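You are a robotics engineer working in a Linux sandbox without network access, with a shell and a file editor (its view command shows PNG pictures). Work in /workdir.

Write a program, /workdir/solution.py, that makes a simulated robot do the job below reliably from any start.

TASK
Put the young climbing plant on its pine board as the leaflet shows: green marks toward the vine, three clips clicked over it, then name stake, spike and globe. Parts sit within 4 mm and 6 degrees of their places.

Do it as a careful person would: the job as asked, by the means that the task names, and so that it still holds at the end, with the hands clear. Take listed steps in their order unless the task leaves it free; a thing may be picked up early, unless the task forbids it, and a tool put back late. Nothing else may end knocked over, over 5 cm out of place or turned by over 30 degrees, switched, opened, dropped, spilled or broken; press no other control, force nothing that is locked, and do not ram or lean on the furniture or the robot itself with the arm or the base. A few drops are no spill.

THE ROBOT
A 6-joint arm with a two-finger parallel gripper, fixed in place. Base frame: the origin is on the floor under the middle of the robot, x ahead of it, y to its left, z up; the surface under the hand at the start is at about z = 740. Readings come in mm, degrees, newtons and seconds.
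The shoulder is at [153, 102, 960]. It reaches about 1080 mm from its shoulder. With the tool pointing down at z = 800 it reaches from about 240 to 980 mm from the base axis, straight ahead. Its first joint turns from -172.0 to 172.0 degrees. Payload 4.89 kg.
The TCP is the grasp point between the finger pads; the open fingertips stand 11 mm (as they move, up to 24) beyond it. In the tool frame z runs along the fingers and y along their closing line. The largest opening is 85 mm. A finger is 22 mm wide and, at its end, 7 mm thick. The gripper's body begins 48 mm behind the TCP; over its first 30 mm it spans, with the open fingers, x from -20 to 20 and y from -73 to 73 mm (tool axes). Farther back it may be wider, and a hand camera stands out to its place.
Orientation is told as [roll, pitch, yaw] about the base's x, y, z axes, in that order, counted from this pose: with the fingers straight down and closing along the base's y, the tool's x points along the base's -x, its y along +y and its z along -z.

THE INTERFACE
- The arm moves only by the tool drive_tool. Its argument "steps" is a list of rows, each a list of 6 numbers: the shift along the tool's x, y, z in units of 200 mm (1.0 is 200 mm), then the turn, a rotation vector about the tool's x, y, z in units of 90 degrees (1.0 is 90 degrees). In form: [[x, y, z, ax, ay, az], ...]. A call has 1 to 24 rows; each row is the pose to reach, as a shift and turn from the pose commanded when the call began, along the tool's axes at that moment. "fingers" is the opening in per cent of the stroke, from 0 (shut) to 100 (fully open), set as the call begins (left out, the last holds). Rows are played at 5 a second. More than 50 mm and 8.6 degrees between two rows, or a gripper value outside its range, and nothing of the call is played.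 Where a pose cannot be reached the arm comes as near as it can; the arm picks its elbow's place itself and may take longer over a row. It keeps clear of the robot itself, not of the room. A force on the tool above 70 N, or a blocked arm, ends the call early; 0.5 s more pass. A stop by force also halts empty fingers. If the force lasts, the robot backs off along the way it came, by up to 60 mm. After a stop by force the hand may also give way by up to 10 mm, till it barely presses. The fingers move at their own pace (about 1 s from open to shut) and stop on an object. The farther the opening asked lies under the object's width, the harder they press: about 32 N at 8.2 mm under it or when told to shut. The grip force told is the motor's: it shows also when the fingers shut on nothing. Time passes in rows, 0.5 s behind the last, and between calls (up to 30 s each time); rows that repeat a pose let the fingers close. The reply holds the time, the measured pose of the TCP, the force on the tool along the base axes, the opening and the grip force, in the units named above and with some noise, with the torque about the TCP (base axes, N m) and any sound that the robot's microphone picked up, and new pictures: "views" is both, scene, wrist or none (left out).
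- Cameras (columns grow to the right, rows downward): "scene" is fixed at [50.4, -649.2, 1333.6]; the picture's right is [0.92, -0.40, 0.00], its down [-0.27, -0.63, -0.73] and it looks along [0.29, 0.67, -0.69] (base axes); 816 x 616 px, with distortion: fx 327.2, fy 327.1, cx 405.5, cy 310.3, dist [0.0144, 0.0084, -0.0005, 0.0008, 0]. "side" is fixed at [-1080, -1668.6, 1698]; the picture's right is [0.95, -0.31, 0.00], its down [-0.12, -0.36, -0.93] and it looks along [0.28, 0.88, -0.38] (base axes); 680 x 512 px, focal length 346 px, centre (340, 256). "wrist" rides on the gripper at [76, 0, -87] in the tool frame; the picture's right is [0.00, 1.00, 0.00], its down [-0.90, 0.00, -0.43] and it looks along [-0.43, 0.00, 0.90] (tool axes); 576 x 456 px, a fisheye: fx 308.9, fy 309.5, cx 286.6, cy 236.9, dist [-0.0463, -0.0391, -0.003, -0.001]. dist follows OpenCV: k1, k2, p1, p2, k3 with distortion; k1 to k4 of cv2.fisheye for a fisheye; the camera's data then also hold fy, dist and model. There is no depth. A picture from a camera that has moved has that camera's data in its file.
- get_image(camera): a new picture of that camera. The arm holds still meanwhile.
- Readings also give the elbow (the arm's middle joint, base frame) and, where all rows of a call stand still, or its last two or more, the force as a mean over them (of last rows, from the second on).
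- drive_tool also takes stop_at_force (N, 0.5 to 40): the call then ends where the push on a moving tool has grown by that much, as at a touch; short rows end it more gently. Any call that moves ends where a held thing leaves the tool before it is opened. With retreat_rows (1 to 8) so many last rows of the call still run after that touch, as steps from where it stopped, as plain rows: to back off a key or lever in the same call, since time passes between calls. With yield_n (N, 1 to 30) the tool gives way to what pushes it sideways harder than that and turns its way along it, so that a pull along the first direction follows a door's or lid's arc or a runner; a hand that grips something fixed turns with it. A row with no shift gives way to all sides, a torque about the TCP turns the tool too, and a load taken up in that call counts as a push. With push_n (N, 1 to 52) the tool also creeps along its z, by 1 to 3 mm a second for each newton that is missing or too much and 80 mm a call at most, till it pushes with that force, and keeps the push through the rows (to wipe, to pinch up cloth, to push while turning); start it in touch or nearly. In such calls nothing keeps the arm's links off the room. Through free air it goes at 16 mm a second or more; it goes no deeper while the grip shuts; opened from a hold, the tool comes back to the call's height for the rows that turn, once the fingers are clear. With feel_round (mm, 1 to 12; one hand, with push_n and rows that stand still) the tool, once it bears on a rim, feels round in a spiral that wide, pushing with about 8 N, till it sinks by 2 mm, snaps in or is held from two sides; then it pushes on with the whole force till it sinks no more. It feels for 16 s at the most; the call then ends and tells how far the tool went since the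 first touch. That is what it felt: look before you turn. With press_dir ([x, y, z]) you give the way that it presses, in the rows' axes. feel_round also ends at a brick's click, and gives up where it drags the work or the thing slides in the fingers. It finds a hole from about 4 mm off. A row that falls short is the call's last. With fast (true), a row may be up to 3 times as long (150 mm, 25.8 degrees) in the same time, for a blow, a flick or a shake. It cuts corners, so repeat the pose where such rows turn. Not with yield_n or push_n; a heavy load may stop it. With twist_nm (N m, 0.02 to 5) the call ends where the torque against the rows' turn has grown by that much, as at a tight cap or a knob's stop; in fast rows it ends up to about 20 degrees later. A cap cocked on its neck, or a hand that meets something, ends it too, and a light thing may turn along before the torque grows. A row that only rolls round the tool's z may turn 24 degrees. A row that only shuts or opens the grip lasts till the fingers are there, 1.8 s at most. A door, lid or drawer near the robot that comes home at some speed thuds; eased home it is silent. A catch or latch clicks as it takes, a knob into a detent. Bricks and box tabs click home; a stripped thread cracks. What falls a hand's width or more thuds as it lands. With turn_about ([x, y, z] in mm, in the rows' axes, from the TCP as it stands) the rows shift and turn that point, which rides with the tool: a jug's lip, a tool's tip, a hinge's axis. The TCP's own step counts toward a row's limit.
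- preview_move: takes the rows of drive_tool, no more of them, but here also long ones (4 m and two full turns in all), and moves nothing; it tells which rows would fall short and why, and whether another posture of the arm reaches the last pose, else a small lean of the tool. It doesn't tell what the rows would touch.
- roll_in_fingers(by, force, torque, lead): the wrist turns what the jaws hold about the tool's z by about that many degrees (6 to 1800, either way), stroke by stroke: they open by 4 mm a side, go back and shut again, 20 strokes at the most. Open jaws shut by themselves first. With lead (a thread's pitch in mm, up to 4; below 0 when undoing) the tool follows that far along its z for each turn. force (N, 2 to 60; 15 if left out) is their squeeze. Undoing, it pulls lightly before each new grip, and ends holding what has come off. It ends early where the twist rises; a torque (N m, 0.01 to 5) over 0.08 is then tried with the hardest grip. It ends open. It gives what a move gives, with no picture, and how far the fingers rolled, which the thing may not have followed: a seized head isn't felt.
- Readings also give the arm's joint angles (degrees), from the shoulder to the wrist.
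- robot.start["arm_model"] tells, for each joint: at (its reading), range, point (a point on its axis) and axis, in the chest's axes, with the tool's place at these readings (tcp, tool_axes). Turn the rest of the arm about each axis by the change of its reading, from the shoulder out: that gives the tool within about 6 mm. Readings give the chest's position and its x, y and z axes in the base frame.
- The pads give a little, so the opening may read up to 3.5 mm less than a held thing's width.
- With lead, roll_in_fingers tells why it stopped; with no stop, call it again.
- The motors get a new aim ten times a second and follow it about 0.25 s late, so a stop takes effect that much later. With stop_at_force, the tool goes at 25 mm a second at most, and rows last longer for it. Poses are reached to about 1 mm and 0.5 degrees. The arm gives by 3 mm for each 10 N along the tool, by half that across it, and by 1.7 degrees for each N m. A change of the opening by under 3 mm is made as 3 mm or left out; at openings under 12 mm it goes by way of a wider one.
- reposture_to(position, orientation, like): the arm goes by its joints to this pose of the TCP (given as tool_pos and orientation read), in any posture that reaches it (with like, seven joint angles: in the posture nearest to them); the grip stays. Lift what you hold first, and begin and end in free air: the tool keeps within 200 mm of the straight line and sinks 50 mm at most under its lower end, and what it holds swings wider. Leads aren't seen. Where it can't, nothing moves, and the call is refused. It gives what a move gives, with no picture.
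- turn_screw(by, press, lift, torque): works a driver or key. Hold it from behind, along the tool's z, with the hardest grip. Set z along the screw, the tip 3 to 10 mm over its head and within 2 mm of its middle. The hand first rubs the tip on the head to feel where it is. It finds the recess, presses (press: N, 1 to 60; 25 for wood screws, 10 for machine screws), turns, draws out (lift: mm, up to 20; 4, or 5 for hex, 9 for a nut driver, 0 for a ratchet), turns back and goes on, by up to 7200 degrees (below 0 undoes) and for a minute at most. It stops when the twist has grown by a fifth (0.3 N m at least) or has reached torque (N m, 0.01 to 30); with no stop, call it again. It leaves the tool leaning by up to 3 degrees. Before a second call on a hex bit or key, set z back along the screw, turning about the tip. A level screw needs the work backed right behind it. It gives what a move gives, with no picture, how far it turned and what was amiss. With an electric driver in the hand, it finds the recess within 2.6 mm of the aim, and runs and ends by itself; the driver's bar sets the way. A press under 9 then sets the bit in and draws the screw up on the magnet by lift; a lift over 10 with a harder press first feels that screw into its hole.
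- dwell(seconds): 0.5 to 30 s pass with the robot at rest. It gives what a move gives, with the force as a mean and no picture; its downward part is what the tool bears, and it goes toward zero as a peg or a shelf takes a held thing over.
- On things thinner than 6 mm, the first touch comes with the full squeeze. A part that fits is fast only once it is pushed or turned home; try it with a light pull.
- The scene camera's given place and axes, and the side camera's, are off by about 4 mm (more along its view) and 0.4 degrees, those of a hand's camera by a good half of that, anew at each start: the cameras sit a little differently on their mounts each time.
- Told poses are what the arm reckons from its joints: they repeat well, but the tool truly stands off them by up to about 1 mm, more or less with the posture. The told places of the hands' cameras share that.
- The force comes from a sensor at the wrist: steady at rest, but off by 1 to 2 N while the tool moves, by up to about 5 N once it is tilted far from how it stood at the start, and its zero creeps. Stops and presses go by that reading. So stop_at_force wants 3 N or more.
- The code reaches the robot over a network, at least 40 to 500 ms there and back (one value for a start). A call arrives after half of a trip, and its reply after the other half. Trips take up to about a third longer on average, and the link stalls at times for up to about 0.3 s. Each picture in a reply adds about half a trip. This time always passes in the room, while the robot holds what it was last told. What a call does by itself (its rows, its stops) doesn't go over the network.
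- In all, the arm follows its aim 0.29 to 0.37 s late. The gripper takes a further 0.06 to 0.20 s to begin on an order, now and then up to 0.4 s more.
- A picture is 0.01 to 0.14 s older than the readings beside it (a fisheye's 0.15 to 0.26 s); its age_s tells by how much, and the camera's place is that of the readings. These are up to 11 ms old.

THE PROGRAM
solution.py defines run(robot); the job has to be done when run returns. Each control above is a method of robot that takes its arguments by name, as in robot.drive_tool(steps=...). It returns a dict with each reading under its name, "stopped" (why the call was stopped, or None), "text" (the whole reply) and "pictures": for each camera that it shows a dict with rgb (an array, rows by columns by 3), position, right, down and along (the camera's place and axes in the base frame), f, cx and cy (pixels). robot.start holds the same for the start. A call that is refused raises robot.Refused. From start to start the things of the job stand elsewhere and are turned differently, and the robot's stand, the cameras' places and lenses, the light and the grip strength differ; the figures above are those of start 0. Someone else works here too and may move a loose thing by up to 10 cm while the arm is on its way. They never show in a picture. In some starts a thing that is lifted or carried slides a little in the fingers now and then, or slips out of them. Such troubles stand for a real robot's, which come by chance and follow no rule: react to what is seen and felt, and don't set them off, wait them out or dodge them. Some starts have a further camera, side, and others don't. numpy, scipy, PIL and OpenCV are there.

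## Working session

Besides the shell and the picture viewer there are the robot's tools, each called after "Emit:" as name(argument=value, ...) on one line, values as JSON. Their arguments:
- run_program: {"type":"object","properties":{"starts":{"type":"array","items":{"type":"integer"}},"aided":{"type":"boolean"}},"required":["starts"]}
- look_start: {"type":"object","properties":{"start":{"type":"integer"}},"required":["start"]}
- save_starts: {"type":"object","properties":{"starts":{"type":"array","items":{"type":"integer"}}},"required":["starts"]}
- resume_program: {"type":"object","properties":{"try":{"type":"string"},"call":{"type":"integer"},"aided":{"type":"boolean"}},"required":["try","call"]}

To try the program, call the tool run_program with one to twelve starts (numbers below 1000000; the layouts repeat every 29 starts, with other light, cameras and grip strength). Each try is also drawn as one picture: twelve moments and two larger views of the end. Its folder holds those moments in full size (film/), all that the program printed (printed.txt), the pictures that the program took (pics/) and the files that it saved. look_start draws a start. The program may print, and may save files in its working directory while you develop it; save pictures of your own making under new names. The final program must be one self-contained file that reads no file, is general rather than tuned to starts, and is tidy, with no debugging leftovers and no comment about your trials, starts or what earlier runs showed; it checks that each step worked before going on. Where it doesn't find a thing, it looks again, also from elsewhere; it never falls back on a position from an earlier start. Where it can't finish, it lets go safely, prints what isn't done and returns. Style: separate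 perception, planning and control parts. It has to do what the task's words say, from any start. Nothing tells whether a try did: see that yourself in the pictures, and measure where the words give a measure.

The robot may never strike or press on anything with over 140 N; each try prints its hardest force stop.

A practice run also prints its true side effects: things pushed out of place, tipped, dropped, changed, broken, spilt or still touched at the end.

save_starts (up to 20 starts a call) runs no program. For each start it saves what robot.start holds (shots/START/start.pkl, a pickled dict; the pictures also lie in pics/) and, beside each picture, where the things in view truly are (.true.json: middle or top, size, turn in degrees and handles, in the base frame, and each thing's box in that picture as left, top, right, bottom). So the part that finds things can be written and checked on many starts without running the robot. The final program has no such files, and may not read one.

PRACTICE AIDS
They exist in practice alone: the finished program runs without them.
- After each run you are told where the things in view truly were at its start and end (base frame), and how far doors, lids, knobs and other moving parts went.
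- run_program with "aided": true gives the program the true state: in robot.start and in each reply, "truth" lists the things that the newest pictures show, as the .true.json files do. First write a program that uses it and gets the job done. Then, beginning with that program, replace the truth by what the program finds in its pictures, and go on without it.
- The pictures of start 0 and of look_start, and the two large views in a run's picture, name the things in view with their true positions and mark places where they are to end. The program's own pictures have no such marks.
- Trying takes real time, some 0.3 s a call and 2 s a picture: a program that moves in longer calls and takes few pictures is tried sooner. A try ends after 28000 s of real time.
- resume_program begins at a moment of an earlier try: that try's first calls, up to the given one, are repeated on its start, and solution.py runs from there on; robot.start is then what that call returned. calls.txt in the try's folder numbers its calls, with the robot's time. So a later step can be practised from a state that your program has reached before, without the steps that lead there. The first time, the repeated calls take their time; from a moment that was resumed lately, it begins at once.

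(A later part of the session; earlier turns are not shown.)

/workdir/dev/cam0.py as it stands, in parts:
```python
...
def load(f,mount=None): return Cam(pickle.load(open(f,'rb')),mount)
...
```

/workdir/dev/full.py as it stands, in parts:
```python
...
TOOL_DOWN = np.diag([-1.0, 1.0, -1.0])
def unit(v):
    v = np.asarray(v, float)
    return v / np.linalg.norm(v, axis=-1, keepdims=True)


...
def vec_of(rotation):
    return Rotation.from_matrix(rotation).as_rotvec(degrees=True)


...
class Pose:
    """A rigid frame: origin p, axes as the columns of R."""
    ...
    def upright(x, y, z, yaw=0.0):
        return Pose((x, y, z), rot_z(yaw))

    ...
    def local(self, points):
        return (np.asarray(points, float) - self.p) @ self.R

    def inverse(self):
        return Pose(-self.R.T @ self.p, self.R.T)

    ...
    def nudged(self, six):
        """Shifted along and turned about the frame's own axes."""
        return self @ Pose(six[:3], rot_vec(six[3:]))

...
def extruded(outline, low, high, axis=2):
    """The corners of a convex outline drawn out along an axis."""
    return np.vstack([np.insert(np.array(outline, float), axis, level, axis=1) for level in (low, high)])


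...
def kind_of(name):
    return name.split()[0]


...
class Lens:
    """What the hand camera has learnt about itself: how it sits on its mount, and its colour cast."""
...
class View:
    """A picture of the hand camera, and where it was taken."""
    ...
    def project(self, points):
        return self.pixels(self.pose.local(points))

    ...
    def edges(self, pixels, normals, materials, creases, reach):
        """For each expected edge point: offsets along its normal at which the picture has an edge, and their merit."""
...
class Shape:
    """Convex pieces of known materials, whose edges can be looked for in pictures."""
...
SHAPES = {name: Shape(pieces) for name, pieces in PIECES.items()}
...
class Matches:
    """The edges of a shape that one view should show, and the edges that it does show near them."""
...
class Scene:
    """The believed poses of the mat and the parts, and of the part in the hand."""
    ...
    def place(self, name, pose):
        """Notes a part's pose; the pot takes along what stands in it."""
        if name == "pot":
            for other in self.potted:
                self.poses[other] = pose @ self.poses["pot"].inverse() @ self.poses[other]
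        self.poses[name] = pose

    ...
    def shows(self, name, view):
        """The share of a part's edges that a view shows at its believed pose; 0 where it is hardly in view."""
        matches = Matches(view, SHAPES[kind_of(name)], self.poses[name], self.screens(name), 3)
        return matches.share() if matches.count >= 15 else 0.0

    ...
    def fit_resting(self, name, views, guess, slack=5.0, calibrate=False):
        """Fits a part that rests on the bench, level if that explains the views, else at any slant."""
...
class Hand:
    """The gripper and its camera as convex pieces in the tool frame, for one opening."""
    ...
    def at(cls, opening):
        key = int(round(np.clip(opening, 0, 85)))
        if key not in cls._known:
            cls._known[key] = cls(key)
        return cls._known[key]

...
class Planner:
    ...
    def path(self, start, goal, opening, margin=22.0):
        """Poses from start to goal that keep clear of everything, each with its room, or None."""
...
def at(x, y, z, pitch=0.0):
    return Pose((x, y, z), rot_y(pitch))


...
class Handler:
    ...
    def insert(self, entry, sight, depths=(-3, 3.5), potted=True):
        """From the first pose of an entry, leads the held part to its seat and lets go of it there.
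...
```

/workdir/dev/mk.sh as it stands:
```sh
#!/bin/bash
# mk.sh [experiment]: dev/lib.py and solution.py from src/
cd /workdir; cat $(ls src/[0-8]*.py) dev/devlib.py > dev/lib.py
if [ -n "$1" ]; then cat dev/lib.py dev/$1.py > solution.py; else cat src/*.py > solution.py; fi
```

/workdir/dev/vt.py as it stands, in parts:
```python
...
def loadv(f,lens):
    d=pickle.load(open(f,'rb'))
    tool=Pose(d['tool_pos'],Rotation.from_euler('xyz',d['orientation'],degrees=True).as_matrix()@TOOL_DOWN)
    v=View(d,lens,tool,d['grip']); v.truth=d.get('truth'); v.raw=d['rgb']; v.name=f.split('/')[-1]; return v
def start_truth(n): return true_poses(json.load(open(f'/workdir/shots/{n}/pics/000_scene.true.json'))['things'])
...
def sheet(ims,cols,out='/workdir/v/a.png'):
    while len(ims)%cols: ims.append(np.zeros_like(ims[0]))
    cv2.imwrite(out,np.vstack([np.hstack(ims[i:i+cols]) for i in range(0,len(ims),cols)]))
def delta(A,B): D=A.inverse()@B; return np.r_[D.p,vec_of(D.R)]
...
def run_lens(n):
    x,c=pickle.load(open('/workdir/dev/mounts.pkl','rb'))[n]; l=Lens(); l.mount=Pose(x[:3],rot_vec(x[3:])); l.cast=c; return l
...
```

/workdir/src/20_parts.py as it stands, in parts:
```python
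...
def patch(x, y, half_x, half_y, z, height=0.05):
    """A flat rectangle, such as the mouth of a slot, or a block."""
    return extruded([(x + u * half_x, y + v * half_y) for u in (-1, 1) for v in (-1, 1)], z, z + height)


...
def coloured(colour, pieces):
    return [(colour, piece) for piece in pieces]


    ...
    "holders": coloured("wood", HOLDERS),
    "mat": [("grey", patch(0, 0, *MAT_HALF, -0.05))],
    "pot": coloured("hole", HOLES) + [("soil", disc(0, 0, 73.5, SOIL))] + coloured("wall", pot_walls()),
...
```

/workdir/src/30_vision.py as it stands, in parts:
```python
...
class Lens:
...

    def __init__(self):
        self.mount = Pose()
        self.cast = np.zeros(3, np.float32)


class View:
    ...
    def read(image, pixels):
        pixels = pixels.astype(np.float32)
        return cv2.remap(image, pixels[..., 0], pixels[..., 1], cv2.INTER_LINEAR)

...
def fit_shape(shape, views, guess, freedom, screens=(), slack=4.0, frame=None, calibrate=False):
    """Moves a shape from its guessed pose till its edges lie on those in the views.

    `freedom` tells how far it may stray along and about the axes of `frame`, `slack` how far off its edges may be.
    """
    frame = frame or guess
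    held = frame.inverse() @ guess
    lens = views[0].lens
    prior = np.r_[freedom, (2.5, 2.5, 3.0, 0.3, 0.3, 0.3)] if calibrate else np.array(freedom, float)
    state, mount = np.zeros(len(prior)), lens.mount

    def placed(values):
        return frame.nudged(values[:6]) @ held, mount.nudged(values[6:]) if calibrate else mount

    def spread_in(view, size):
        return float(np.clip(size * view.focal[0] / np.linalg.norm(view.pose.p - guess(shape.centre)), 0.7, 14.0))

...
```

```bash
cd /workdir; head -n 130 runs/030_start0/printed.txt | cut -c1-190; cat v/dry/all.txt
```

```text
[0 0s] ===== look cpu 1
[11 20s] find pot ok 0.9/113 e[-2.6  2.4  3.2] y-0.2 t0/0 find_bench
[11 20s] find board ok 0.96/181 e[-2.4  2.4  2.4] y-0.5 t-0/0 find_bench
[11 20s] find plant ok 0.78/66 e[-1.5  2.7  2. ] y-1.5 t0/0 find_bench
[11 20s] find clip 1 ok 0.89/62 e[-2.4  2.4  0.5] y0.3 t90/90 find_bench
[11 20s] find clip 2 ok 0.77/34 e[-2.5  1.6 -0.1] y0.2 t90/90 find_bench
[11 20s] find clip 3 ok 0.8/60 e[-2.7  2.1  0.2] y-0.1 t72/112 find_bench
[11 20s] find stake ok 1.0/19 e[-3.2  2.1  0.2] y-1.0 t2/3 find_bench
[11 20s] find spike ok 1.0/49 e[-2.6  1.5  0.5] y0.0 t0/0 find_bench
[11 20s] find globe ok 0.95/38 e[-2.7  2.   0.2] y0.0 t0/0 find_bench
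[13 42s] track plant ok 0.94/40 e[0.7 6.4 0.1] y-6.6 t0/0 follow<look_at
[13 42s] track pot ok 0.97/341 e[-0.6  2.3  3.6] y-0.2 t0/0 locate<find_bench
[15 46s] track clip 1 ok 0.96/49 e[-4.3 -0.2 -0. ] y-1.2 t90/90 follow<look_at
[15 46s] track spike ok 0.95/99 e[-4.4 -0.9  0.1] y0.0 t0/0 follow<look_at
[15 46s] track pot ok 0.77/308 e[-1.6  1.3  0.1] y0.1 t2/0 locate<find_bench
[17 49s] track pot ok 0.86/280 e[-2.7  1.7  0.8] y0.1 t0/0 locate<find_bench
[18 56s]  move travel<look_at<locate F [0.4 0.7 0.2] w 85.1 g 0.0 p [589.4, -255.1, 948.9] 
[19 56s] track board ok 0.97/115 e[4.3 1.2 1.7] y-1.0 t0/0 follow<look_at
[19 56s] track clip 2 ok 0.77/27 e[ 1.5 -0.8  0. ] y0.7 t90/90 follow<look_at
[19 56s] track pot NO 0.31/303 e[-2.7  1.7  0.8] y0.1 t0/0 locate<find_bench
[19 56s] find pot ok 0.99/306 e[3.1 1.5 3. ] y-0.3 t0/0 locate<find_bench
[21 64s] track spike ok 0.94/33 e[ 0.7 -0.3 -0. ] y0.0 t0/0 follow<look_at
[21 64s] track pot ok 0.97/342 e[-0.5  2.4  3.5] y-0.2 t0/0 locate<find_bench
[23 67s] track board ok 0.91/247 e[-4.8  0.4  1.6] y-0.3 t0/0 follow<look_at
[23 67s] track spike ok 0.97/102 e[-4.4 -0.9  0.1] y0.0 t0/0 follow<look_at
[23 67s] track pot ok 0.77/308 e[-1.7  1.6  0.3] y0.1 t1/0 locate<find_bench
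[25 71s] track pot ok 0.86/280 e[-2.7  1.6  0.6] y0.2 t0/0 locate<find_bench
[26 78s]  move travel<look_at<locate F [-0.3  0.1  0. ] w 85.1 g 0.1 p [584.5, -269.0, 949.5] 
[28 80s] track pot NO 0.28/304 e[-2.7  1.6  0.6] y0.2 t0/0 locate<find_bench
[28 80s] find pot ok 0.99/306 e[2.9 1.2 3.2] y-0.3 t0/0 locate<find_bench
[30 86s] track pot ok 0.98/342 e[-0.4  2.3  3.5] y-0.3 t0/0 locate<find_bench
[30 86s] track board ok 0.98/344 e[ 1.4 -2.  -0.6] y-0.4 t-0/0 find_bench
[30 86s] track plant ok 0.8/68 e[ 2.4 -1.3  0.4] y-0.4 t0/0 find_bench
[30 86s] track clip 1 ok 0.89/46 e[ 1.3 -1.6 -0.6] y0.3 t90/90 find_bench
[30 86s] track clip 2 ok 0.93/57 e[ 1.3 -1.8 -0.7] y0.7 t90/90 find_bench
[30 86s] track clip 3 ok 0.88/50 e[ 1.4 -2.3 -2.1] y0.6 t70/112 find_bench
[30 86s] track stake ok 0.98/19 e[ 0.9 -0.4  0.7] y-1.0 t3/3 find_bench
[30 86s] track spike ok 1.0/48 e[ 0.9 -2.1 -0.7] y0.0 t0/0 find_bench
[30 86s] track globe ok 0.93/46 e[ 1.2 -1.5 -0.6] y0.0 t0/0 find_bench
[30 86s] mount [-2.1  3.4  5.1] [0.12, -0.16, -0.13] mat [ 536.6 -281.   749. ] -1.3
[30 86s] ===== pot cpu 43
[31 96s]  move grip<travel<turn_pot F [-0.5  1.2 -1.1] w 27.6 g 0.1 p [599.1, -286.0, 1011.9] 
[33 98s] track board ok 0.94/100 e[-0.4 -2.5 -0.3] y-0.8 t1/0 follow<turn_pot
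[33 98s] track clip 1 ok 0.79/61 e[-1.1 -1.4 -0. ] y0.5 t90/90 follow<turn_pot
[33 98s] track pot ok 1.0/235 e[-0.9 -2.2  0.9] y-0.3 t0/0 turn_pot
[34 102s]  move line<turn_pot F [-0.1 -0.2 -0.1] w 27.6 g 0.1 p [507.0, -280.2, 885.3] 
[35 104s]  move grip<turn_pot F [-0.9  1.6  0.1] w 5.3 g 31.0 p [507.1, -279.8, 885.4] 
[37 111s]  move grip<turn_pot F [0.1 0.2 0.2] w 28.1 g 0.0 p [541.6, -344.9, 885.4] 
[40 114s] track pot ok 0.97/317 e[ 1.5 -0.7  0.6] y0.1 t0/0 locate<turn_pot
[42 118s] track pot ok 0.94/300 e[-0.3 -1.2  2.3] y0.3 t0/0 locate<turn_pot
[43 123s]  move grip<travel<turn_pot F [-0.1 -0.6 -0.2] w 28.3 g 0.0 p [560.5, -249.6, 942.6] 
[45 126s] track globe ok 1.0/40 e[-0.9 -1.3  0. ] y0.0 t0/0 follow<turn_pot
[45 126s] track pot ok 0.98/260 e[-1.3 -2.2  0.7] y0.2 t0/0 turn_pot
[46 129s]  move line<turn_pot F [-0.2 -0.5  0.2] w 28.3 g 0.1 p [508.0, -278.6, 886.5] 
[47 131s]  move grip<turn_pot F [-0.4  0.2  0.1] w 4.8 g 30.1 p [508.0, -278.5, 886.6] 
[49 135s]  move grip<turn_pot F [ 0.2  0.2 -0.3] w 28.1 g 0.0 p [507.3, -284.8, 886.6] 
[52 140s] track pot ok 0.97/319 e[ 1.6 -0.7  0.6] y0.5 t0/0 locate<turn_pot
[54 144s] track pot ok 0.9/299 e[-0.2 -1.3  2.3] y0.5 t0/0 locate<turn_pot
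[54 144s] ===== board cpu 51
[56 150s] track board ok 0.97/257 e[ 1.9 -1.3 -0.7] y-0.4 t-0/0 locate<take
[56 150s] PICK board 0 tilt 0 room 46
[57 153s]  move grip<travel<pick F [ 0.2 -0.7 -0.1] w 49.9 g 0.1 p [395.4, -63.2, 914.9] 
[58 158s]  move travel<pick<pick F [-1.3  2.6 -0.6] w 49.9 g 0.0 p [435.1, -44.1, 820.1] 
[59 158s] track plant ok 0.8/25 e[0.6 1.2 0.4] y-0.6 t0/0 follow<pick
[59 158s] track board ok 0.67/166 e[ 1.1 -1.2  0.3] y-0.4 t0/0 pick<pick
[63 164s]  move line<pick<pick F [-1.1  2.  -0.5] w 49.9 g 0.1 p [429.9, -87.0, 777.8] 
[64 167s]  move grip<pick<pick F [-1.5  1.9 -0.3] w 31.5 g 32.0 p [429.8, -87.0, 777.7] 
[66 169s] weigh board ok 0.92/126 e[ 0.6  1.7 -3.1] y-0.0 t-0/0 d [ 3.5 -2.   1.7 -0.6  0.1  1.5] pick<pick
[66 169s] track pot ok 0.93/224 e[-0.7  2.2  0.1] y0.6 t0/0 follow<pick
[66 169s] track clip 1 ok 0.91/69 e[ 0.6  3.8 -0.2] y0.9 t90/90 follow<pick
[67 180s]  move travel<seat F [-0.5 -4.  -3.1] w 31.5 g 32.2 p [588.9, -267.0, 1083.2] 
[68 180s] weigh board ok 0.84/129 e[1.1 2.  1. ] y-7.8 t90/90 d [ 2.8 -1.   0.7 -0.3  0.1  2.3] insert<seat
[68 180s] track pot ok 0.98/112 e[1.2 1.  1.5] y0.5 t0/0 sight_seat<insert
[72 184s] weigh board ok 0.86/128 e[0.9 1.8 0.8] y-6.8 t90/90 d [ 2.3 -0.6  1.  -0.3  0.2  3.2] insert<seat
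[72 184s] track pot ok 1.0/146 e[0.7 0.7 2. ] y0.2 t0/0 sight_seat<insert
[76 191s]  move line<insert<seat F [-0.3 -3.5  0.4] w 31.5 g 31.3 p [591.6, -269.6, 1030.0] 
[77 192s]  move line<insert<seat F [-0.5 -3.8 -3. ] w 30.8 g 31.8 p [591.5, -269.9, 1028.9] stopped in row 3: the force on the tool changed by as much as was aske
[80 195s] weigh board ok 0.93/123 e[1.  1.2 0.1] y-1.1 t89/90 d [3.2 1.4 0.7 0.6 0.3 3.7] insert<seat
[80 195s] track pot ok 0.99/144 e[1.1 0.6 1.8] y0.4 t0/0 sight_seat<insert
[84 201s]  move line<insert<seat F [-0.5 -3.7 -2.8] w 30.8 g 31.7 p [590.3, -268.9, 1028.5] 
[85 206s]  move line<insert<seat F [-0.3 -3.9 -1.4] w 30.8 g 31.9 p [591.0, -268.6, 958.6] stopped in row 20: the force on the tool changed by as much as was ask
[86 208s]  move grip<release<insert F [-0.5 -3.6 -1.9] w 50.4 g 0.0 p [590.9, -268.6, 958.6] 
[88 210s] track pot ok 0.9/263 e[1.  1.4 1.8] y0.6 t0/0 sits<seat
[88 210s] track board ok 0.86/121 e[0.8 1.2 0.7] y-0.6 t89/90 sits<seat
[88 210s] SITS board True [1.4 1.4]
[88 210s] ===== plant cpu 60
[90 215s] track plant ok 0.85/117 e[4.8 1.8 0.4] y-0.1 t0/0 locate<take
[90 215s] PICK plant 0 tilt 0 room 35
[91 218s]  move grip<travel<pick F [ 0.4 -3.1 -1.4] w 24.4 g 0.0 p [513.4, -76.6, 931.8] 
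[93 221s] track plant ok 0.74/101 e[ 0.7 -0.8  3.3] y-0.1 t0/0 pick<pick
[97 228s]  move line<pick<pick F [-0.9 -3.8 -1.6] w 24.4 g 0.0 p [581.1, -29.8, 831.9] 
[98 230s]  move grip<pick<pick F [-0.7 -3.2 -1.6] w 6.0 g 30.7 p [581.0, -29.8, 832.0] 
[100 232s] weigh plant ok 0.64/90 e[ 0.2 -1.2  2.4] y0.5 t2/0 d [ 4.  -0.3 -1.1 -0.  -1.3  0.5] pick<pick
[102 243s] weigh plant ok 0.65/90 e[3.1 1.7 2.6] y1.4 t1/2 d [ 3.9 -0.6 -0.9  0.1 -0.4  0.9] insert<seat
[102 243s] track pot ok 0.96/117 e[0.9 1.4 1.9] y0.6 t0/0 sight_seat<insert
[106 248s] weigh plant ok 0.62/94 e[3.5 3.4 2.3] y1.0 t1/1 d [ 3.4 -0.4 -0.9  0.1  0.4  1. ] insert<seat
[106 248s] track pot ok 0.97/187 e[0.6 1.2 2.3] y0.6 t0/0 sight_seat<insert
[110 255s]  move line<insert<seat F [ 0.7 -2.1 -3.3] w 6.0 g 30.5 p [576.4, -293.4, 909.2] 
[111 257s]  move line<insert<seat F [-0.1 -3.  -1.9] w 6.0 g 31.0 p [577.3, -293.1, 894.4] stopped in row 6: the force on the tool changed by as much as was aske
[112 259s]  move grip<release<insert F [-0.4 -3.3 -2.4] w 20.0 g 0.0 p [577.3, -293.1, 894.4] 
[114 261s] track pot ok 0.9/199 e[1.3 1.9 2. ] y0.7 t0/0 sits<seat
[114 261s] track plant ok 0.78/86 e[-2.5 -8.2  4.8] y1.9 t3/0 sits<seat
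[114 261s] SITS plant False [13.4  3.1]
[116 264s] track spike ok 1.0/102 e[ 0.3  1.5 -0.1] y0.0 t0/0 follow<look_at
[116 264s] track plant ok 0.71/110 e[-1.8 -7.2  6.1] y-0.8 t2/0 locate<take
[116 264s] PICK plant 0 tilt 0 room 60
[117 267s]  move grip<travel<pick F [-0.4 -1.4 -1.4] w 23.9 g 0.1 p [554.0, -375.3, 998.7] 
[119 269s] track plant ok 0.76/90 e[ 0.1 -0.9  4. ] y-1.5 t0/0 pick<pick
[123 276s]  move line<pick<pick F [-0.4 -3.5 -2.5] w 23.9 g 0.0 p [577.0, -294.7, 894.6] 
[124 278s]  move grip<pick<pick F [-0.7 -3.5 -2.2] w 6.0 g 30.8 p [577.0, -294.7, 894.7] 
[126 281s] weigh plant ok 0.62/88 e[0.5 0.5 2.3] y0.8 t2/0 d [ 5.1 -0.3 -1.3  0.  -1.   0.3] pick<pick
[128 283s] weigh plant ok 0.6/90 e[1.5 1.2 2. ] y0.8 t1/1 d [ 5.2 -0.3 -1.5 -0.  -0.7  0.2] insert<seat
[128 283s] track pot ok 0.95/115 e[1.5 1.9 1.9] y0.6 t0/0 sight_seat<insert
[132 288s] weigh plant ok 0.6/89 e[-10.  -14.7   6.3] y0.1 t2/1 d [-8.4 -0.4  2.4 -0.3 -2.7 -0.2] insert<seat
[132 288s] track pot ok 0.99/138 e[1.2 1.7 2.2] y0.5 t0/0 sight_seat<insert
[136 296s]  move line<insert<seat F [-2.3 -5.7 -1.8] w 6.0 g 30.8 p [583.6, -280.9, 904.9] 
[137 298s]  move line<insert<seat F [-1.4 -4.1 -2.1] w 6.0 g 30.9 p [583.7, -280.5, 895.2] stopped in row 5: the force on the tool changed by as much as was aske
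[140 302s] weigh plant ok 0.56/84 e[ -8.  -12.3   7.3] y-0.5 t0/2 d [-7.  -0.5  1.9 -0.4 -3.2 -0.4] insert<seat
[140 302s] track pot ok 0.99/145 e[1.5 1.5 2.2] y0.2 t0/0 follow<insert
[140 302s] track pot ok 0.99/145 e[1.5 1.5 2.2] y0.2 t0/0 sight_seat<insert
[144 309s]  move line<insert<seat F [-2.2 -6.  -1.6] w 6.0 g 30.7 p [590.4, -270.2, 906.3] 
[145 311s]  move line<insert<seat F [-1.7 -6.  -1.4] w 6.0 g 31.0 p [590.4, -270.3, 895.4] stopped in row 5: the force on the tool changed by as much as was aske
[148 315s] weigh plant ok 0.54/84 e[-10.1 -13.9   6.9] y-0.6 t1/2 d [-7.  -0.6  1.8 -0.5 -4.4 -0.4] insert<seat
[148 315s] track pot ok 0.99/151 e[0.8 1.6 2.2] y-0.0 t0/0 follow<insert
[148 315s] track pot ok 0.99/151 e[0.8 1.6 2.2] y-0.0 t0/0 sight_seat<insert
[152 323s]  move line<insert<seat F [-1.5 -5.9 -1.7] w 6.0 g 30.5 p [596.5, -260.7, 904.9] 
[153 324s]  move line<insert<seat F [-0.2 -4.5 -1.2] w 6.0 g 30.8 p [596.8, -259.7, 895.5] stopped in row 5: the force on the tool changed by as much as was aske
[156 328s] weigh plant ok 0.53/93 e[ -8.6 -11.9   6.8] y-0.6 t1/3 d [-2.9 -1.4  0.9 -0.6 -5.6  0.2] insert<seat
[156 328s] track pot ok 0.99/152 e[0.5 1.7 2.2] y0.7 t0/0 follow<insert
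[156 328s] track pot ok 0.99/152 e[0.5 1.7 2.2] y0.7 t0/0 sight_seat<insert
1 206c 72p 470s cpu 42 bo:0/48 pl:0/34 cl1:0/21 cl2:0/14 cl3:s/3 cl3:0/21 st:0/46 sp:0/14 gl:0/15 
2 236c 80p 550s cpu 60 bo:1/48 pl:0/29 cl1:s/30 cl1:0/21 cl2:s/12 cl2:0/21 cl3:s/35 cl3:0/21 st:0/46 sp:0/29 gl:0/14 
3 233c 80p 532s cpu 66 bo:0/48 pl:0/34 cl1:s/41 cl1:0/21 cl2:s/22 cl2:0/21 cl3:s/12 cl3:0/21 st:0/46 sp:0/20 gl:0/35 
4 235c 80p 548s cpu 72 bo:0/48 pl:0/34 cl1:s/24 cl1:0/21 cl2:s/27 cl2:0/21 cl3:s/22 cl3:0/21 st:0/46 sp:0/32 gl:0/35 
5 201c 72p 453s cpu 45 bo:0/19 pl:0/33 cl1:0/21 cl2:3/29 cl3:s/28 cl3:0/14 st:0/46 sp:0/16 gl:0/30 
6 221c 76p 510s cpu 47 bo:0/16 pl:0/34 cl1:3/14 cl2:s/10 cl2:0/21 cl3:s/15 cl3:0/21 st:0/46 sp:0/57 gl:0/19 
7 228c 80p 519s cpu 75 bo:0/31 pl:0/34 cl1:s/10 cl1:0/21 cl2:s/49 cl2:0/21 cl3:s/10 cl3:0/21 st:0/46 sp:0/46 gl:0/15 
clip 3: the clip 3 cannot be grasped where it is
clip 3: the clip 3 cannot be grasped where it is
clip 3: the clip 3 cannot be grasped where it is
clip 3: the clip 3 cannot be grasped where it is
FAILED the clip 3 cannot be grasped where it is
8 144c 53p 350s cpu 50 bo:3/19 pl:0/34 cl1:s/33 cl1:0/21 cl2:s/19 cl2:0/21 
9 218c 76p 523s cpu 59 bo:0/11 pl:0/34 cl1:0/6 cl2:s/22 cl2:0/21 cl3:s/9 cl3:0/21 st:0/46 sp:0/60 gl:0/21 
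10 230c 80p 519s cpu 49 bo:1/48 pl:0/34 cl1:s/11 cl1:0/21 cl2:s/12 cl2:0/21 cl3:s/11 cl3:0/21 st:0/46 sp:0/14 gl:0/29 
11 218c 76p 497s cpu 55 bo:0/48 pl:0/34 cl1:0/21 cl2:s/22 cl2:0/21 cl3:s/8 cl3:0/21 st:0/22 sp:0/13 gl:0/35 
```

```bash
cd /workdir && ls runs/030_start0/pics | head -8 && cat >> dev/vt.py <<'EOF'
def up(x): return None if x is None else Pose(*x)
class Run:
    def __init__(s,name):
        s.dir=glob.glob(f'/workdir/runs/{name}*')[0]; s.meta=pickle.load(open(s.dir+'/meta.pkl','rb')); s.n=int(s.dir.split('start')[-1]); s.keys=[k for k in s.meta if isinstance(k,int)]
        s.lens=Lens(); st=s.meta[s.keys[-1]]['state']; s.lens.mount=up(st['mount']); s.lens.cast=st['cast']; s.first=s.keys[0]
        have=sorted(int(f.split('/')[-1].split('_')[0]) for f in glob.glob(s.dir+'/pics/*_wrist.png')); s.file=dict(zip(s.keys,have[-len(s.keys):]))
    def view(s,k):
        m=s.meta[k]; f=f'{s.dir}/pics/{s.file[k]:03d}_wrist'; d=json.load(open(f+'.json')); d['rgb']=cv2.imread(f+'.png')[:,:,::-1].copy()
        tool=Pose(m['tool_pos'],Rotation.from_euler('xyz',m['orientation'],degrees=True).as_matrix()@TOOL_DOWN)
        v=View(d,s.lens,tool,m['grip']); v.truth=m['truth']; v.raw=d['rgb']; v.name=f'{k}.pkl'; v.where=m['where']; return v
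    def scene(s,k):
        st=s.meta[k]['state'] if isinstance(k,int) else s.meta['step '+k]; c=Scene(); c.mat=up(st['mat']); c.poses={k:up(v) for k,v in st['poses'].items()}; c.potted=list(st['potted']); c.held=st['held']; c.hold=up(st['hold']); return c
    def after(s,k): return s.scene(min(x for x in s.keys if x>k))
KEY={'pot':('nursery',(0,0,62.5)),'board':('pine',(0,0,200)),'plant':('climbing',(9,0,169)),'stake':('name',(0,0,44)),'spike':('spike',(0,0,39)),'globe':('globe',(0,0,48)),'clip':('clip',(0,0,0))}
def terr(name,pose,truth):
    k,c=KEY[kind_of(name)]; c=pose(c); T=[t for t in truth or [] if k in t['name']]
    if not T: return None
    t=min(T,key=lambda t:np.linalg.norm(c-t['centre'])); return c-t['centre']
def overlay(v,things,scale=1.5):
    im=cv2.resize(np.ascontiguousarray(v.raw[:,:,::-1]),None,fx=scale,fy=scale,interpolation=cv2.INTER_CUBIC)
    for i,(shape,pose) in enumerate(things):
        m=Matches(v,shape,pose,[t for j,t in enumerate(things) if j!=i],2)
        if not m.count: continue
        ok=((np.abs(m.offsets)<1.2)*m.merits).max(1)>0.15
        for p,o in zip(m.pixels,ok): cv2.circle(im,tuple(np.round(((p+.5)*scale-.5)*16).astype(int)),18,(255,255,0) if o else (0,0,255),-1,cv2.LINE_AA,4)
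    cv2.putText(im,v.name[:-4],(2,14),0,0.5,(255,0,255),1); return im
EOF
cat > dev/t21.py <<'EOF'
import sys; sys.path.insert(0,'/workdir/dev')
from vt import *
R=Run('030'); print(R.keys[:60]); l=run_lens(0); print(l.mount.p,vec_of(l.mount.R))
ims=[]
for k in (93,100,106,114):
    v=R.view(k); c=R.after(k); P=v.tool@c.hold if c.held else c.poses['plant']
    ims.append(overlay(v,[(SHAPES['plant'],P)],1.3))
sheet(ims,2)
EOF
dev/mk.sh; python3 dev/t21.py
```

```text
000_scene.json
000_scene.png
000_side.json
000_side.png
000_wrist.json
000_wrist.png
003_wrist.json
003_wrist.png
[3, 5, 7, 9, 11, 13, 15, 17, 19, 21, 23, 25, 28, 30, 33, 40, 42, 45, 52, 54, 56, 59, 66, 68, 72, 80, 88, 90, 93, 100, 102, 106, 114, 116, 119, 126, 128, 132, 140, 148, 156, 164, 172, 178, 187, 191, 199, 201, 204, 211, 213, 216, 224, 232, 240, 248, 256, 264, 273, 277]
[-2.2   0.91  3.95] [-0.09 -0.02 -0.1 ]
```

View /workdir/v/a.png

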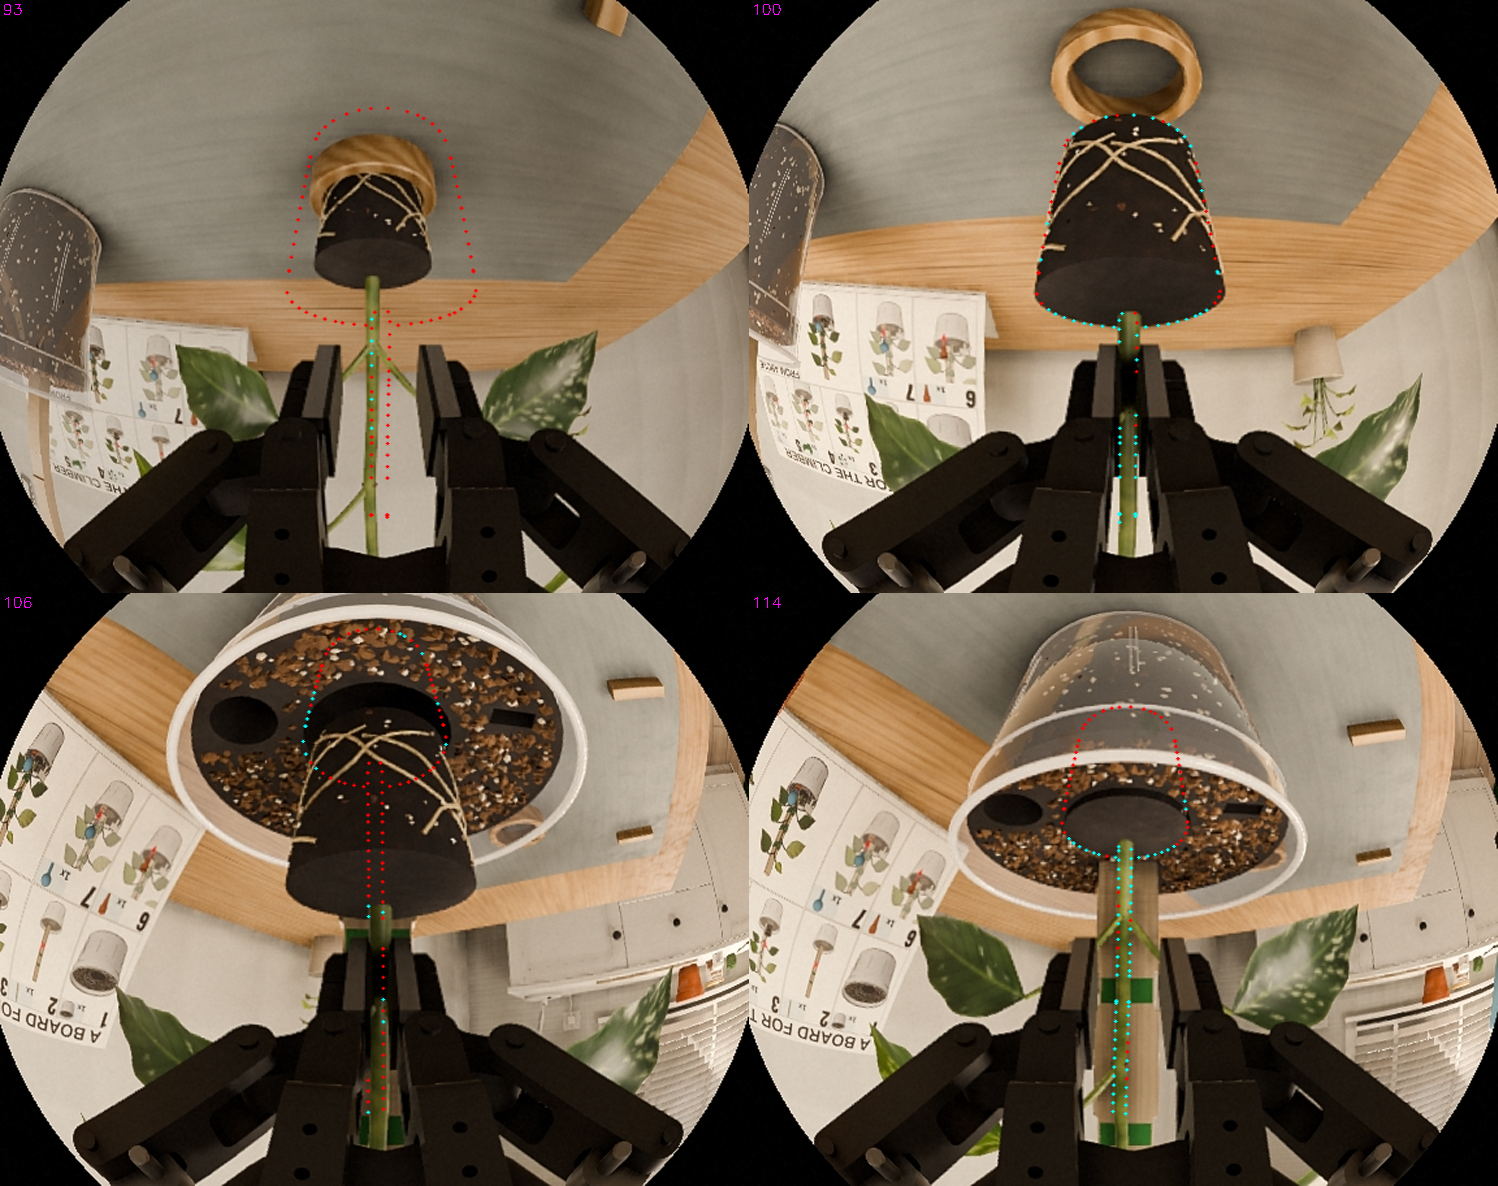

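```bash
cd /workdir && cat > dev/t22.py <<'EOF'
import sys; sys.path.insert(0,'/workdir/dev')
from vt import *
print({k:(v[0].round(2).tolist()) for k,v in pickle.load(open('/workdir/dev/mounts.pkl','rb')).items()})
ims=[]
for n,f in ((13,'s1'),(5,'s1')):
    v=loadv(f'/workdir/runs/029_start{n}/{f}.pkl',run_lens(n)); print(v.opening)
    for x0 in (60,366):
        y0=230; s=5
        im=cv2.resize(np.ascontiguousarray(v.raw[y0:y0+110,x0:x0+150,::-1]),None,fx=s,fy=s,interpolation=cv2.INTER_CUBIC)
        im=(255*(im/255.)**0.55).astype(np.uint8)
        for P in Hand.at(85).pads:
            for c in P.corners:
                p=(v.project(v.tool(c))-(x0,y0)+.5)*s; cv2.circle(im,tuple(p.round().astype(int)),2,(0,0,255),-1)
        ims.append(im)
sheet(ims,2)
EOF
python3 dev/t22.py
```

```text
{13: [-0.57, 1.06, -3.62, 0.05, -0.15, -0.02], 14: [-1.0, 1.33, 1.6, -0.2, -0.17, 0.31], 17: [0.51, -2.62, 3.34, -0.1, 0.31, -0.22], 18: [-1.03, 0.3, -1.51, -0.26, 0.06, 0.01], 21: [0.36, 0.36, 0.96, -0.14, -0.13, -0.03], 28: [-0.61, 1.1, 1.51, -0.13, -0.04, -0.14], 5: [0.95, 1.24, 2.14, -0.25, 0.02, 0.15], 9: [0.68, 2.39, 1.01, -0.45, 0.19, -0.07], 0: [-2.2, 0.91, 3.95, -0.09, -0.02, -0.1]}
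85.1
85.3
```

View /workdir/v/a.png

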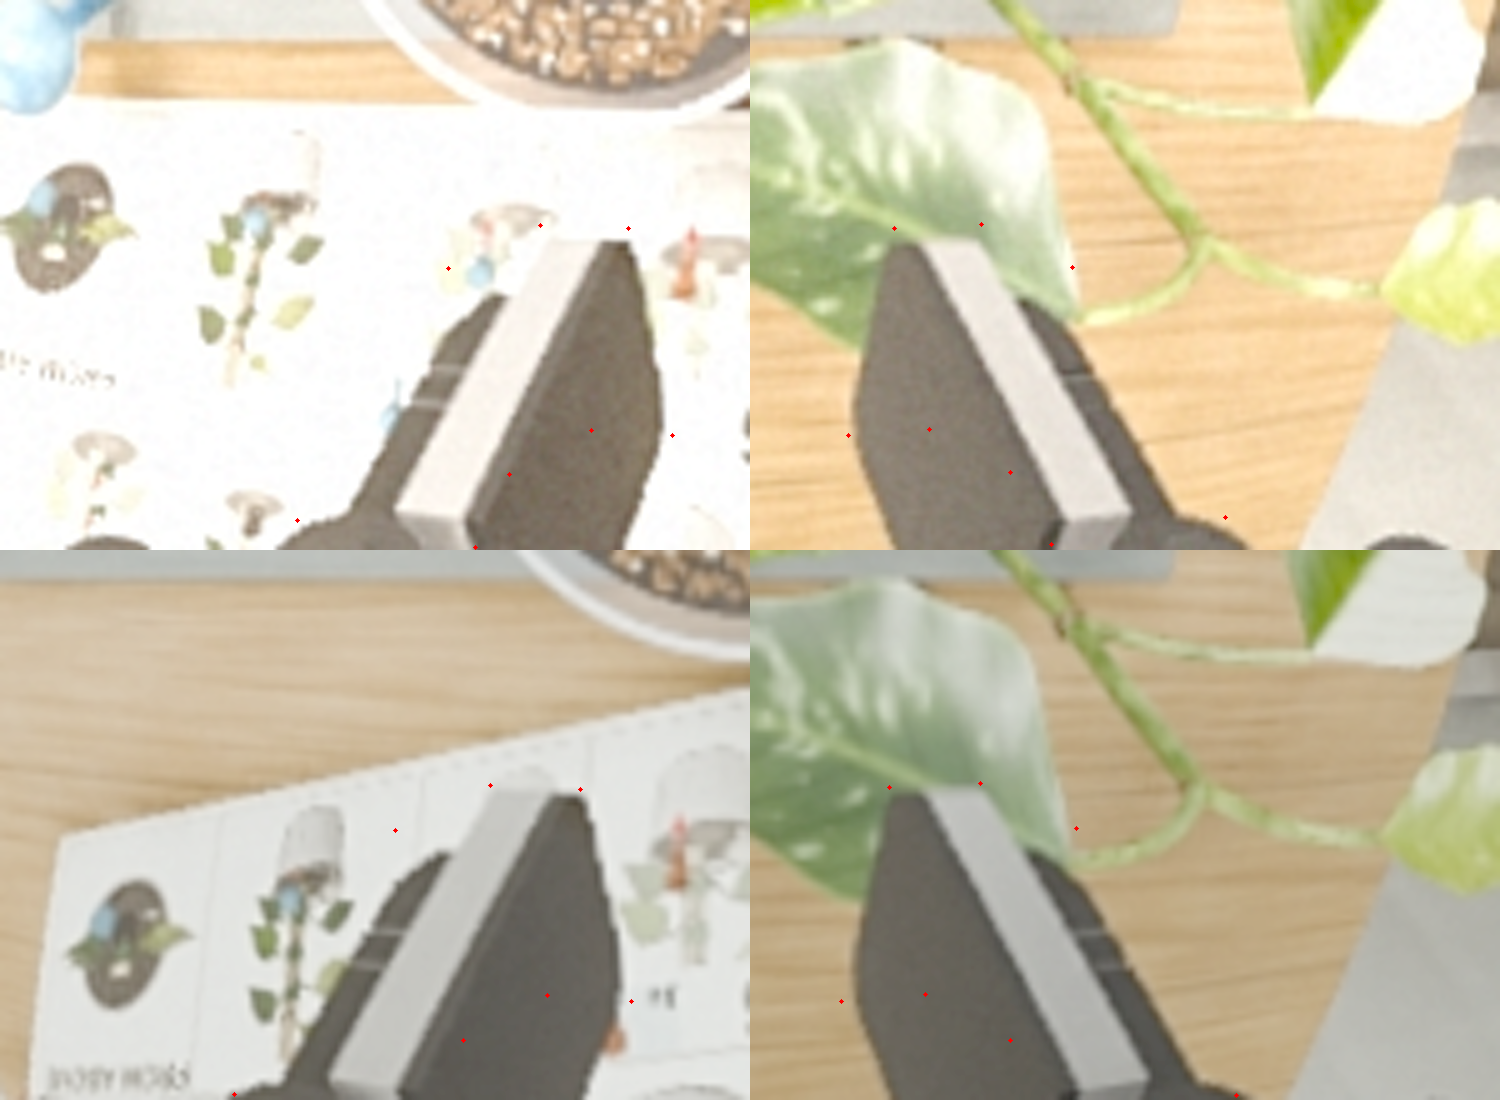

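```bash
cd /workdir && cat > dev/t23.py <<'EOF'
import sys; sys.path.insert(0,'/workdir/dev')
from vt import *
from scipy.optimize import least_squares
def pads(p):
    hx,tip,y,L,t=p
    return Shape([('dark',extruded([(u*hx,s*yy) for u in(-1,1) for yy in (y,y+t)],tip-L,tip)) for s in(-1,1)])
V={}
for n in (13,14,17,18,21,28,5,9):
    l=run_lens(n); V[n]=[loadv(f'/workdir/runs/029_start{n}/{f}.pkl',l) for f in('s0','s1','s2','o0','board')]
    for v in V[n]: v.screens=[]
    print(n,[v.opening for v in V[n]],[ (v.tool.inverse()@v.told).p.round(1).tolist() for v in V[n][:3]])
p=np.array([10.5,10.0,42.6,37,1.5])
def edgepts(p):
    hx,tip,y,L,t=p; E=[]
    for s in(-1,1):
        for a,b,o in (((hx-2,y,tip),(-hx+2,y,tip),(0,0,1)),((-hx,y,tip-3),(-hx,y,tip-L+3),(-1,0,0)),((hx,y+t,tip-3),(hx,y+t,tip-L+3),(0,1,0))):
            for q in np.linspace(a,b,12): E.append((q*(1,s,1),unit(np.subtract(b,a))*(1,s,1),np.array(o)*(1,s,1)))
    return [np.array(x) for x in zip(*E)]
def measure(v,p,reach):
    P,T,O=edgepts(p); px=v.project(v.tool(P)); t=unit(v.project(v.tool(P+.1*T))-px)[:,::-1]*(1,-1); n=t*np.sign(np.sum(t*(v.project(v.tool(P+.1*O))-px),1))[:,None]
    off,m=v.edges(px,n,np.array(['dark']*len(P)),np.zeros(len(P),bool),reach); return px+n*off[:,:1],n,m[:,0],off[:,0]
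for n in V:
    o=np.array([measure(v,p,6)[3] for v in V[n]]).reshape(-1,6,12); m=np.array([measure(v,p,6)[2] for v in V[n]]).reshape(-1,6,12)
    print(n,np.median(o,axis=(0,2)),np.median(m,axis=(0,2)),'sd over views',np.median(o,axis=2).std(0))
EOF
python3 dev/t23.py; cat v/dry/all.txt | tail -n +16
```

```text
13 [85.1, 85.1, 85.1, 85.1, 85.1] [[76.0, -0.4, -86.3], [75.6, -0.3, -86.3], [76.1, -0.3, -86.4]]
14 [85.3, 85.3, 85.3, 85.3, 85.3] [[75.2, 0.2, -86.1], [75.3, -0.2, -86.2], [75.5, 0.1, -86.2]]
17 [85.1, 85.1, 85.1, 85.1, 85.1] [[75.1, 0.0, -86.0], [75.1, -0.1, -86.3], [75.1, 0.2, -86.4]]
18 [85.2, 85.2, 85.2, 85.2, 85.2] [[76.1, -0.5, -86.2], [75.9, -0.6, -86.4], [75.7, -0.0, -86.4]]
21 [85.2, 85.2, 85.2, 85.2, 85.2] [[76.0, -0.3, -86.2], [75.6, -0.4, -86.4], [75.7, -0.3, -86.5]]
28 [85.0, 85.0, 85.0, 85.0, 85.0] [[75.3, -0.5, -86.1], [75.4, -0.3, -86.6], [75.5, -0.3, -86.0]]
5 [85.3, 85.3, 85.3, 85.3, 85.3] [[76.6, -0.1, -86.2], [76.5, 0.2, -86.3], [76.1, -0.4, -86.0]]
9 [85.3, 85.3, 85.3, 85.3, 85.3] [[76.3, -0.9, -86.2], [76.3, -0.3, -86.0], [76.1, -0.4, -86.1]]
13 [ 1.58 -0.52  1.26  1.71 -0.03  1.48] [0.9  0.94 1.   0.96 0.92 1.  ] sd over views [0.46 0.67 0.65 0.43 0.24 0.31]
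14 [ 0.91  0.29  0.53  1.68  1.41 -0.22] [0.93 0.95 1.   0.94 0.95 1.  ] sd over views [0.59 0.74 0.75 0.79 0.6  0.56]
17 [ 0.88 -0.28  1.42  2.37  0.85  0.1 ] [1.   1.   1.   0.94 0.96 1.  ] sd over views [0.56 0.44 0.47 0.37 0.44 0.48]
18 [ 0.94 -0.89  1.84  1.87  0.66  0.89] [0.91 0.97 1.   1.   1.   1.  ] sd over views [0.56 0.85 0.85 0.75 0.81 0.78]
21 [ 0.76 -0.75  2.02  1.58  0.22  1.2 ] [1. 1. 1. 1. 1. 1.] sd over views [0.23 0.38 0.51 0.38 0.22 0.32]
28 [-0.56 -1.28  2.38  3.06  2.43 -1.31] [0.96 0.98 1.   1.   1.   1.  ] sd over views [0.58 0.57 0.56 0.46 0.47 0.52]
5 [ 1.51 -1.27  2.8   1.44 -0.71  2.73] [1. 1. 1. 1. 1. 1.] sd over views [0.48 0.32 0.33 0.59 0.83 0.98]
9 [ 0.49 -1.06  2.31  2.48  0.39  0.81] [1. 1. 1. 1. 1. 1.] sd over views [0.51 0.47 0.51 0.49 0.7  0.78]
11 218c 76p 497s cpu 55 bo:0/48 pl:0/34 cl1:0/21 cl2:s/22 cl2:0/21 cl3:s/8 cl3:0/21 st:0/22 sp:0/13 gl:0/35 
12 218c 76p 513s cpu 66 bo:0/30 pl:0/34 cl1:1/16 cl2:s/16 cl2:0/15 cl3:s/24 cl3:0/21 st:4b/10 sp:0/16 gl:0/35 
stake: found no way to bring the stake to the pot
stake: found no way to bring the stake to the pot
stake: found no way to bring the stake to the pot
stake: found no way to bring the stake to the pot
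FAILED found no way to bring the stake to the pot
13 178c 61p 413s cpu 45 bo:0/48 pl:0/34 cl1:0/21 cl2:s/25 cl2:0/21 cl3:s/29 cl3:0/21 st:7b/2 {'REACH line/pick/pick'}
```

```bash
cd /workdir && cat >> dev/t23.py <<'EOF'
M=[(v,)+measure(v,p,6) for n in V for v in V[n]]
def res(x):
    P=edgepts((11,x[0],x[1],37,x[2]))[0]
    return np.concatenate([np.sum((v.project(v.tool(P))-q)*n,1)*(m>.5) for v,q,n,m,_ in M])
r=least_squares(res,[10,42.6,1.5],loss='soft_l1'); print(r.x)
EOF
python3 dev/t23.py | tail -1
```

```text
[12.14 42.89  1.44]
```

```bash
cd /workdir && python3 - <<'EOF'
p='src/20_parts.py'; s=open(p).read()
s=s.replace('''    "mat": [("grey"''','''    "open pads": coloured("dark", [patch(0, side * 43.6, 11, 0.72, -24.9, 37) for side in (-1, 1)]),
    "mat": [("grey"''')
open(p,'w').write(s)
p='src/30_vision.py'; s=open(p).read()
s=s.replace('''    def __init__(self):
        self.mount = Pose()
        self.cast = np.zeros(3, np.float32)
''','''    GRIP = Pose((0, 24, 111))

    def __init__(self):
        self.mount = Pose()
        self.cast = np.zeros(3, np.float32)

    def centre_on_pads(self, views):
        """Shifts the mount so that the open finger pads are seen where they are."""
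        errors = []
        for view in map(copy.copy, views):
            view.screens = []
            pads = fit_shape(SHAPES["open pads"], [view], view.tool, (4, 4, 4, 0.01, 0.01, 0.01), slack=4.0)
            if pads.share > 0.5:
                errors.append((pads.pose.p - view.tool.p) @ view.pose.R)
        if errors:
            self.mount = self.mount @ Pose(-np.median(errors, axis=0))
''')
s=s.replace("prior = np.r_[freedom, (2.5, 2.5, 3.0, 0.3, 0.3, 0.3)] if calibrate","prior = np.r_[freedom, (0.1, 0.1, 0.2, 0.3, 0.3, 0.3)] if calibrate")
s=s.replace("mount.nudged(values[6:]) if calibrate else mount","(mount @ lens.GRIP).nudged(values[6:]) @ lens.GRIP.inverse() if calibrate else mount")
open(p,'w').write(s)
EOF
dev/mk.sh; cat > dev/t24.py <<'EOF'
import sys; sys.path.insert(0,'/workdir/dev')
from vt import *
for n in (13,14,17,18,21,28,5,9):
    T=run_lens(n); l=Lens(); l.cast=T.cast; V=[loadv(f'/workdir/runs/029_start{n}/{f}.pkl',l) for f in('o0','s0','s1','s2','pot0','pot1','pot2','pot3','pot4')]
    e=lambda:np.r_[(l.mount@l.GRIP).p-(T.mount@l.GRIP).p,vec_of(T.mount.R.T@l.mount.R)]
    l.centre_on_pads(V[:1]); a=e(); l.centre_on_pads(V); b=e()
    W=start_truth(n); tt=[t for t in V[4].truth if 'nursery' in t['name']][0]; P=Pose.upright(*tt['centre'][:2],749,tt['yaw']+90)
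    c=Scene(); c.mat=W.pop('mat'); c.poses={k.replace('clip','clip '):v for k,v in W.items()}; c.poses['pot']=P
    for sl in (4,2): c.place('pot',c.fit_resting('pot',[v for v in V[1:] if c.shows('pot',v)>0.3 or 'pot' in v.name],c.poses['pot'],sl,calibrate=True).pose)
    print(n,a[:3],b,e(),delta(P,c.poses['pot'])[[0,1,2,5]])
print((V[0].tool.inverse()@V[0].told).local((0,0,2)))
EOF
python3 dev/t24.py
```

```text
13 [-0.36 -0.32 -0.15] [-0.12  0.19 -0.29 -0.05  0.15  0.02] [-0.5   0.19 -0.15  0.05  0.35 -0.22] [-0.26 -0.24 -0.08  0.43]
14 [-0.47 -1.22  0.31] [ 0.03 -0.76  0.11  0.2   0.17 -0.31] [-0.28 -0.11  0.09  0.05  0.24 -0.17] [ 1.06 -0.75  0.08  0.25]
17 [ 0.65 -0.46  0.04] [ 0.42 -0.32  0.04  0.1  -0.31  0.22] [ 0.19  0.01 -0.04  0.08 -0.13  0.17] [ 0.92 -0.33  0.39 -0.08]
18 [ 0.17 -0.55 -0.17] [ 0.14 -0.11  0.32  0.26 -0.06 -0.01] [-0.02  0.13  0.18  0.12  0.09 -0.17] [ 0.06  0.55  0.29 -0.36]Traceback (most recent call last):
  File "/workdir/dev/t24.py", line 4, in <module>
    T=run_lens(n); l=Lens(); l.cast=T.cast; V=[loadv(f'/workdir/runs/029_start{n}/{f}.pkl',l) for f in('o0','s0','s1','s2','pot0','pot1','pot2','pot3','pot4')]
                                               ~~~~~^^^^^^^^^^^^^^^^^^^^^^^^^^^^^^^^^^^^^^^^^
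  File "/workdir/dev/vt.py", line 5, in loadv
    d=pickle.load(open(f,'rb'))
                  ~~~~^^^^^^^^
FileNotFoundError: [Errno 2] No such file or directory: '/workdir/runs/029_start21/pot0.pkl'
```

```bash
cd /workdir && sed -i "s/for f in('o0','s0','s1','s2','pot0','pot1','pot2','pot3','pot4')\]/for f in('o0','s0','s1','s2','pot0','pot1','pot2','pot3','pot4') if glob.glob(f'\/workdir\/runs\/029_start{n}\/{f}.pkl')]/; s/for n in (13,14,17,18,21,28,5,9)/for n in (21,28,5,9)/" dev/t24.py && python3 dev/t24.py;  cat v/dry/all.txt | tail -n +24
```

```text
21 [ 0.25 -0.33  0.67] [ 0.16 -0.08  0.59  0.14  0.13  0.03] [ 0.04  0.01  0.22  0.14  0.04 -0.12] [-0.41  0.22 -0.35  0.02]
28 [ 1.23 -0.65  0.31] [ 0.86 -0.5   0.07  0.13  0.04  0.14] [ 0.08 -0.17  0.22 -0.    0.02  0.04] [-0.68 -0.68  0.31  0.31]
5 [0.4  0.27 0.36] [-0.07  0.61  0.48  0.25 -0.02 -0.15] [-0.24  0.35 -0.27  0.14  0.23 -0.22] [-1.02  0.28  0.07  0.27]
9 [0.11 0.38 0.36] [ 0.38  0.11  0.36  0.45 -0.19  0.07] [-0.11  0.25  0.05  0.15  0.04  0.11] [ 1.13 -0.22  0.07 -0.14]
[  0.18  31.05 112.51]
spike: the spike cannot be grasped where it is
spike: the spike cannot be grasped where it is
spike: the spike cannot be grasped where it is
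spike: the spike cannot be grasped where it is
FAILED the spike cannot be grasped where it is
14 186c 68p 432s cpu 62 bo:0/48 pl:0/34 cl1:3/21 cl2:s/28 cl2:0/21 cl3:s/31 cl3:0/21 st:0/46 
board: the board cannot be grasped where it is
board: the board cannot be grasped where it is
board: the board cannot be grasped where it is
board: the board cannot be grasped where it is
FAILED the board cannot be grasped where it is
15 26c 17p 70s cpu 7  
```

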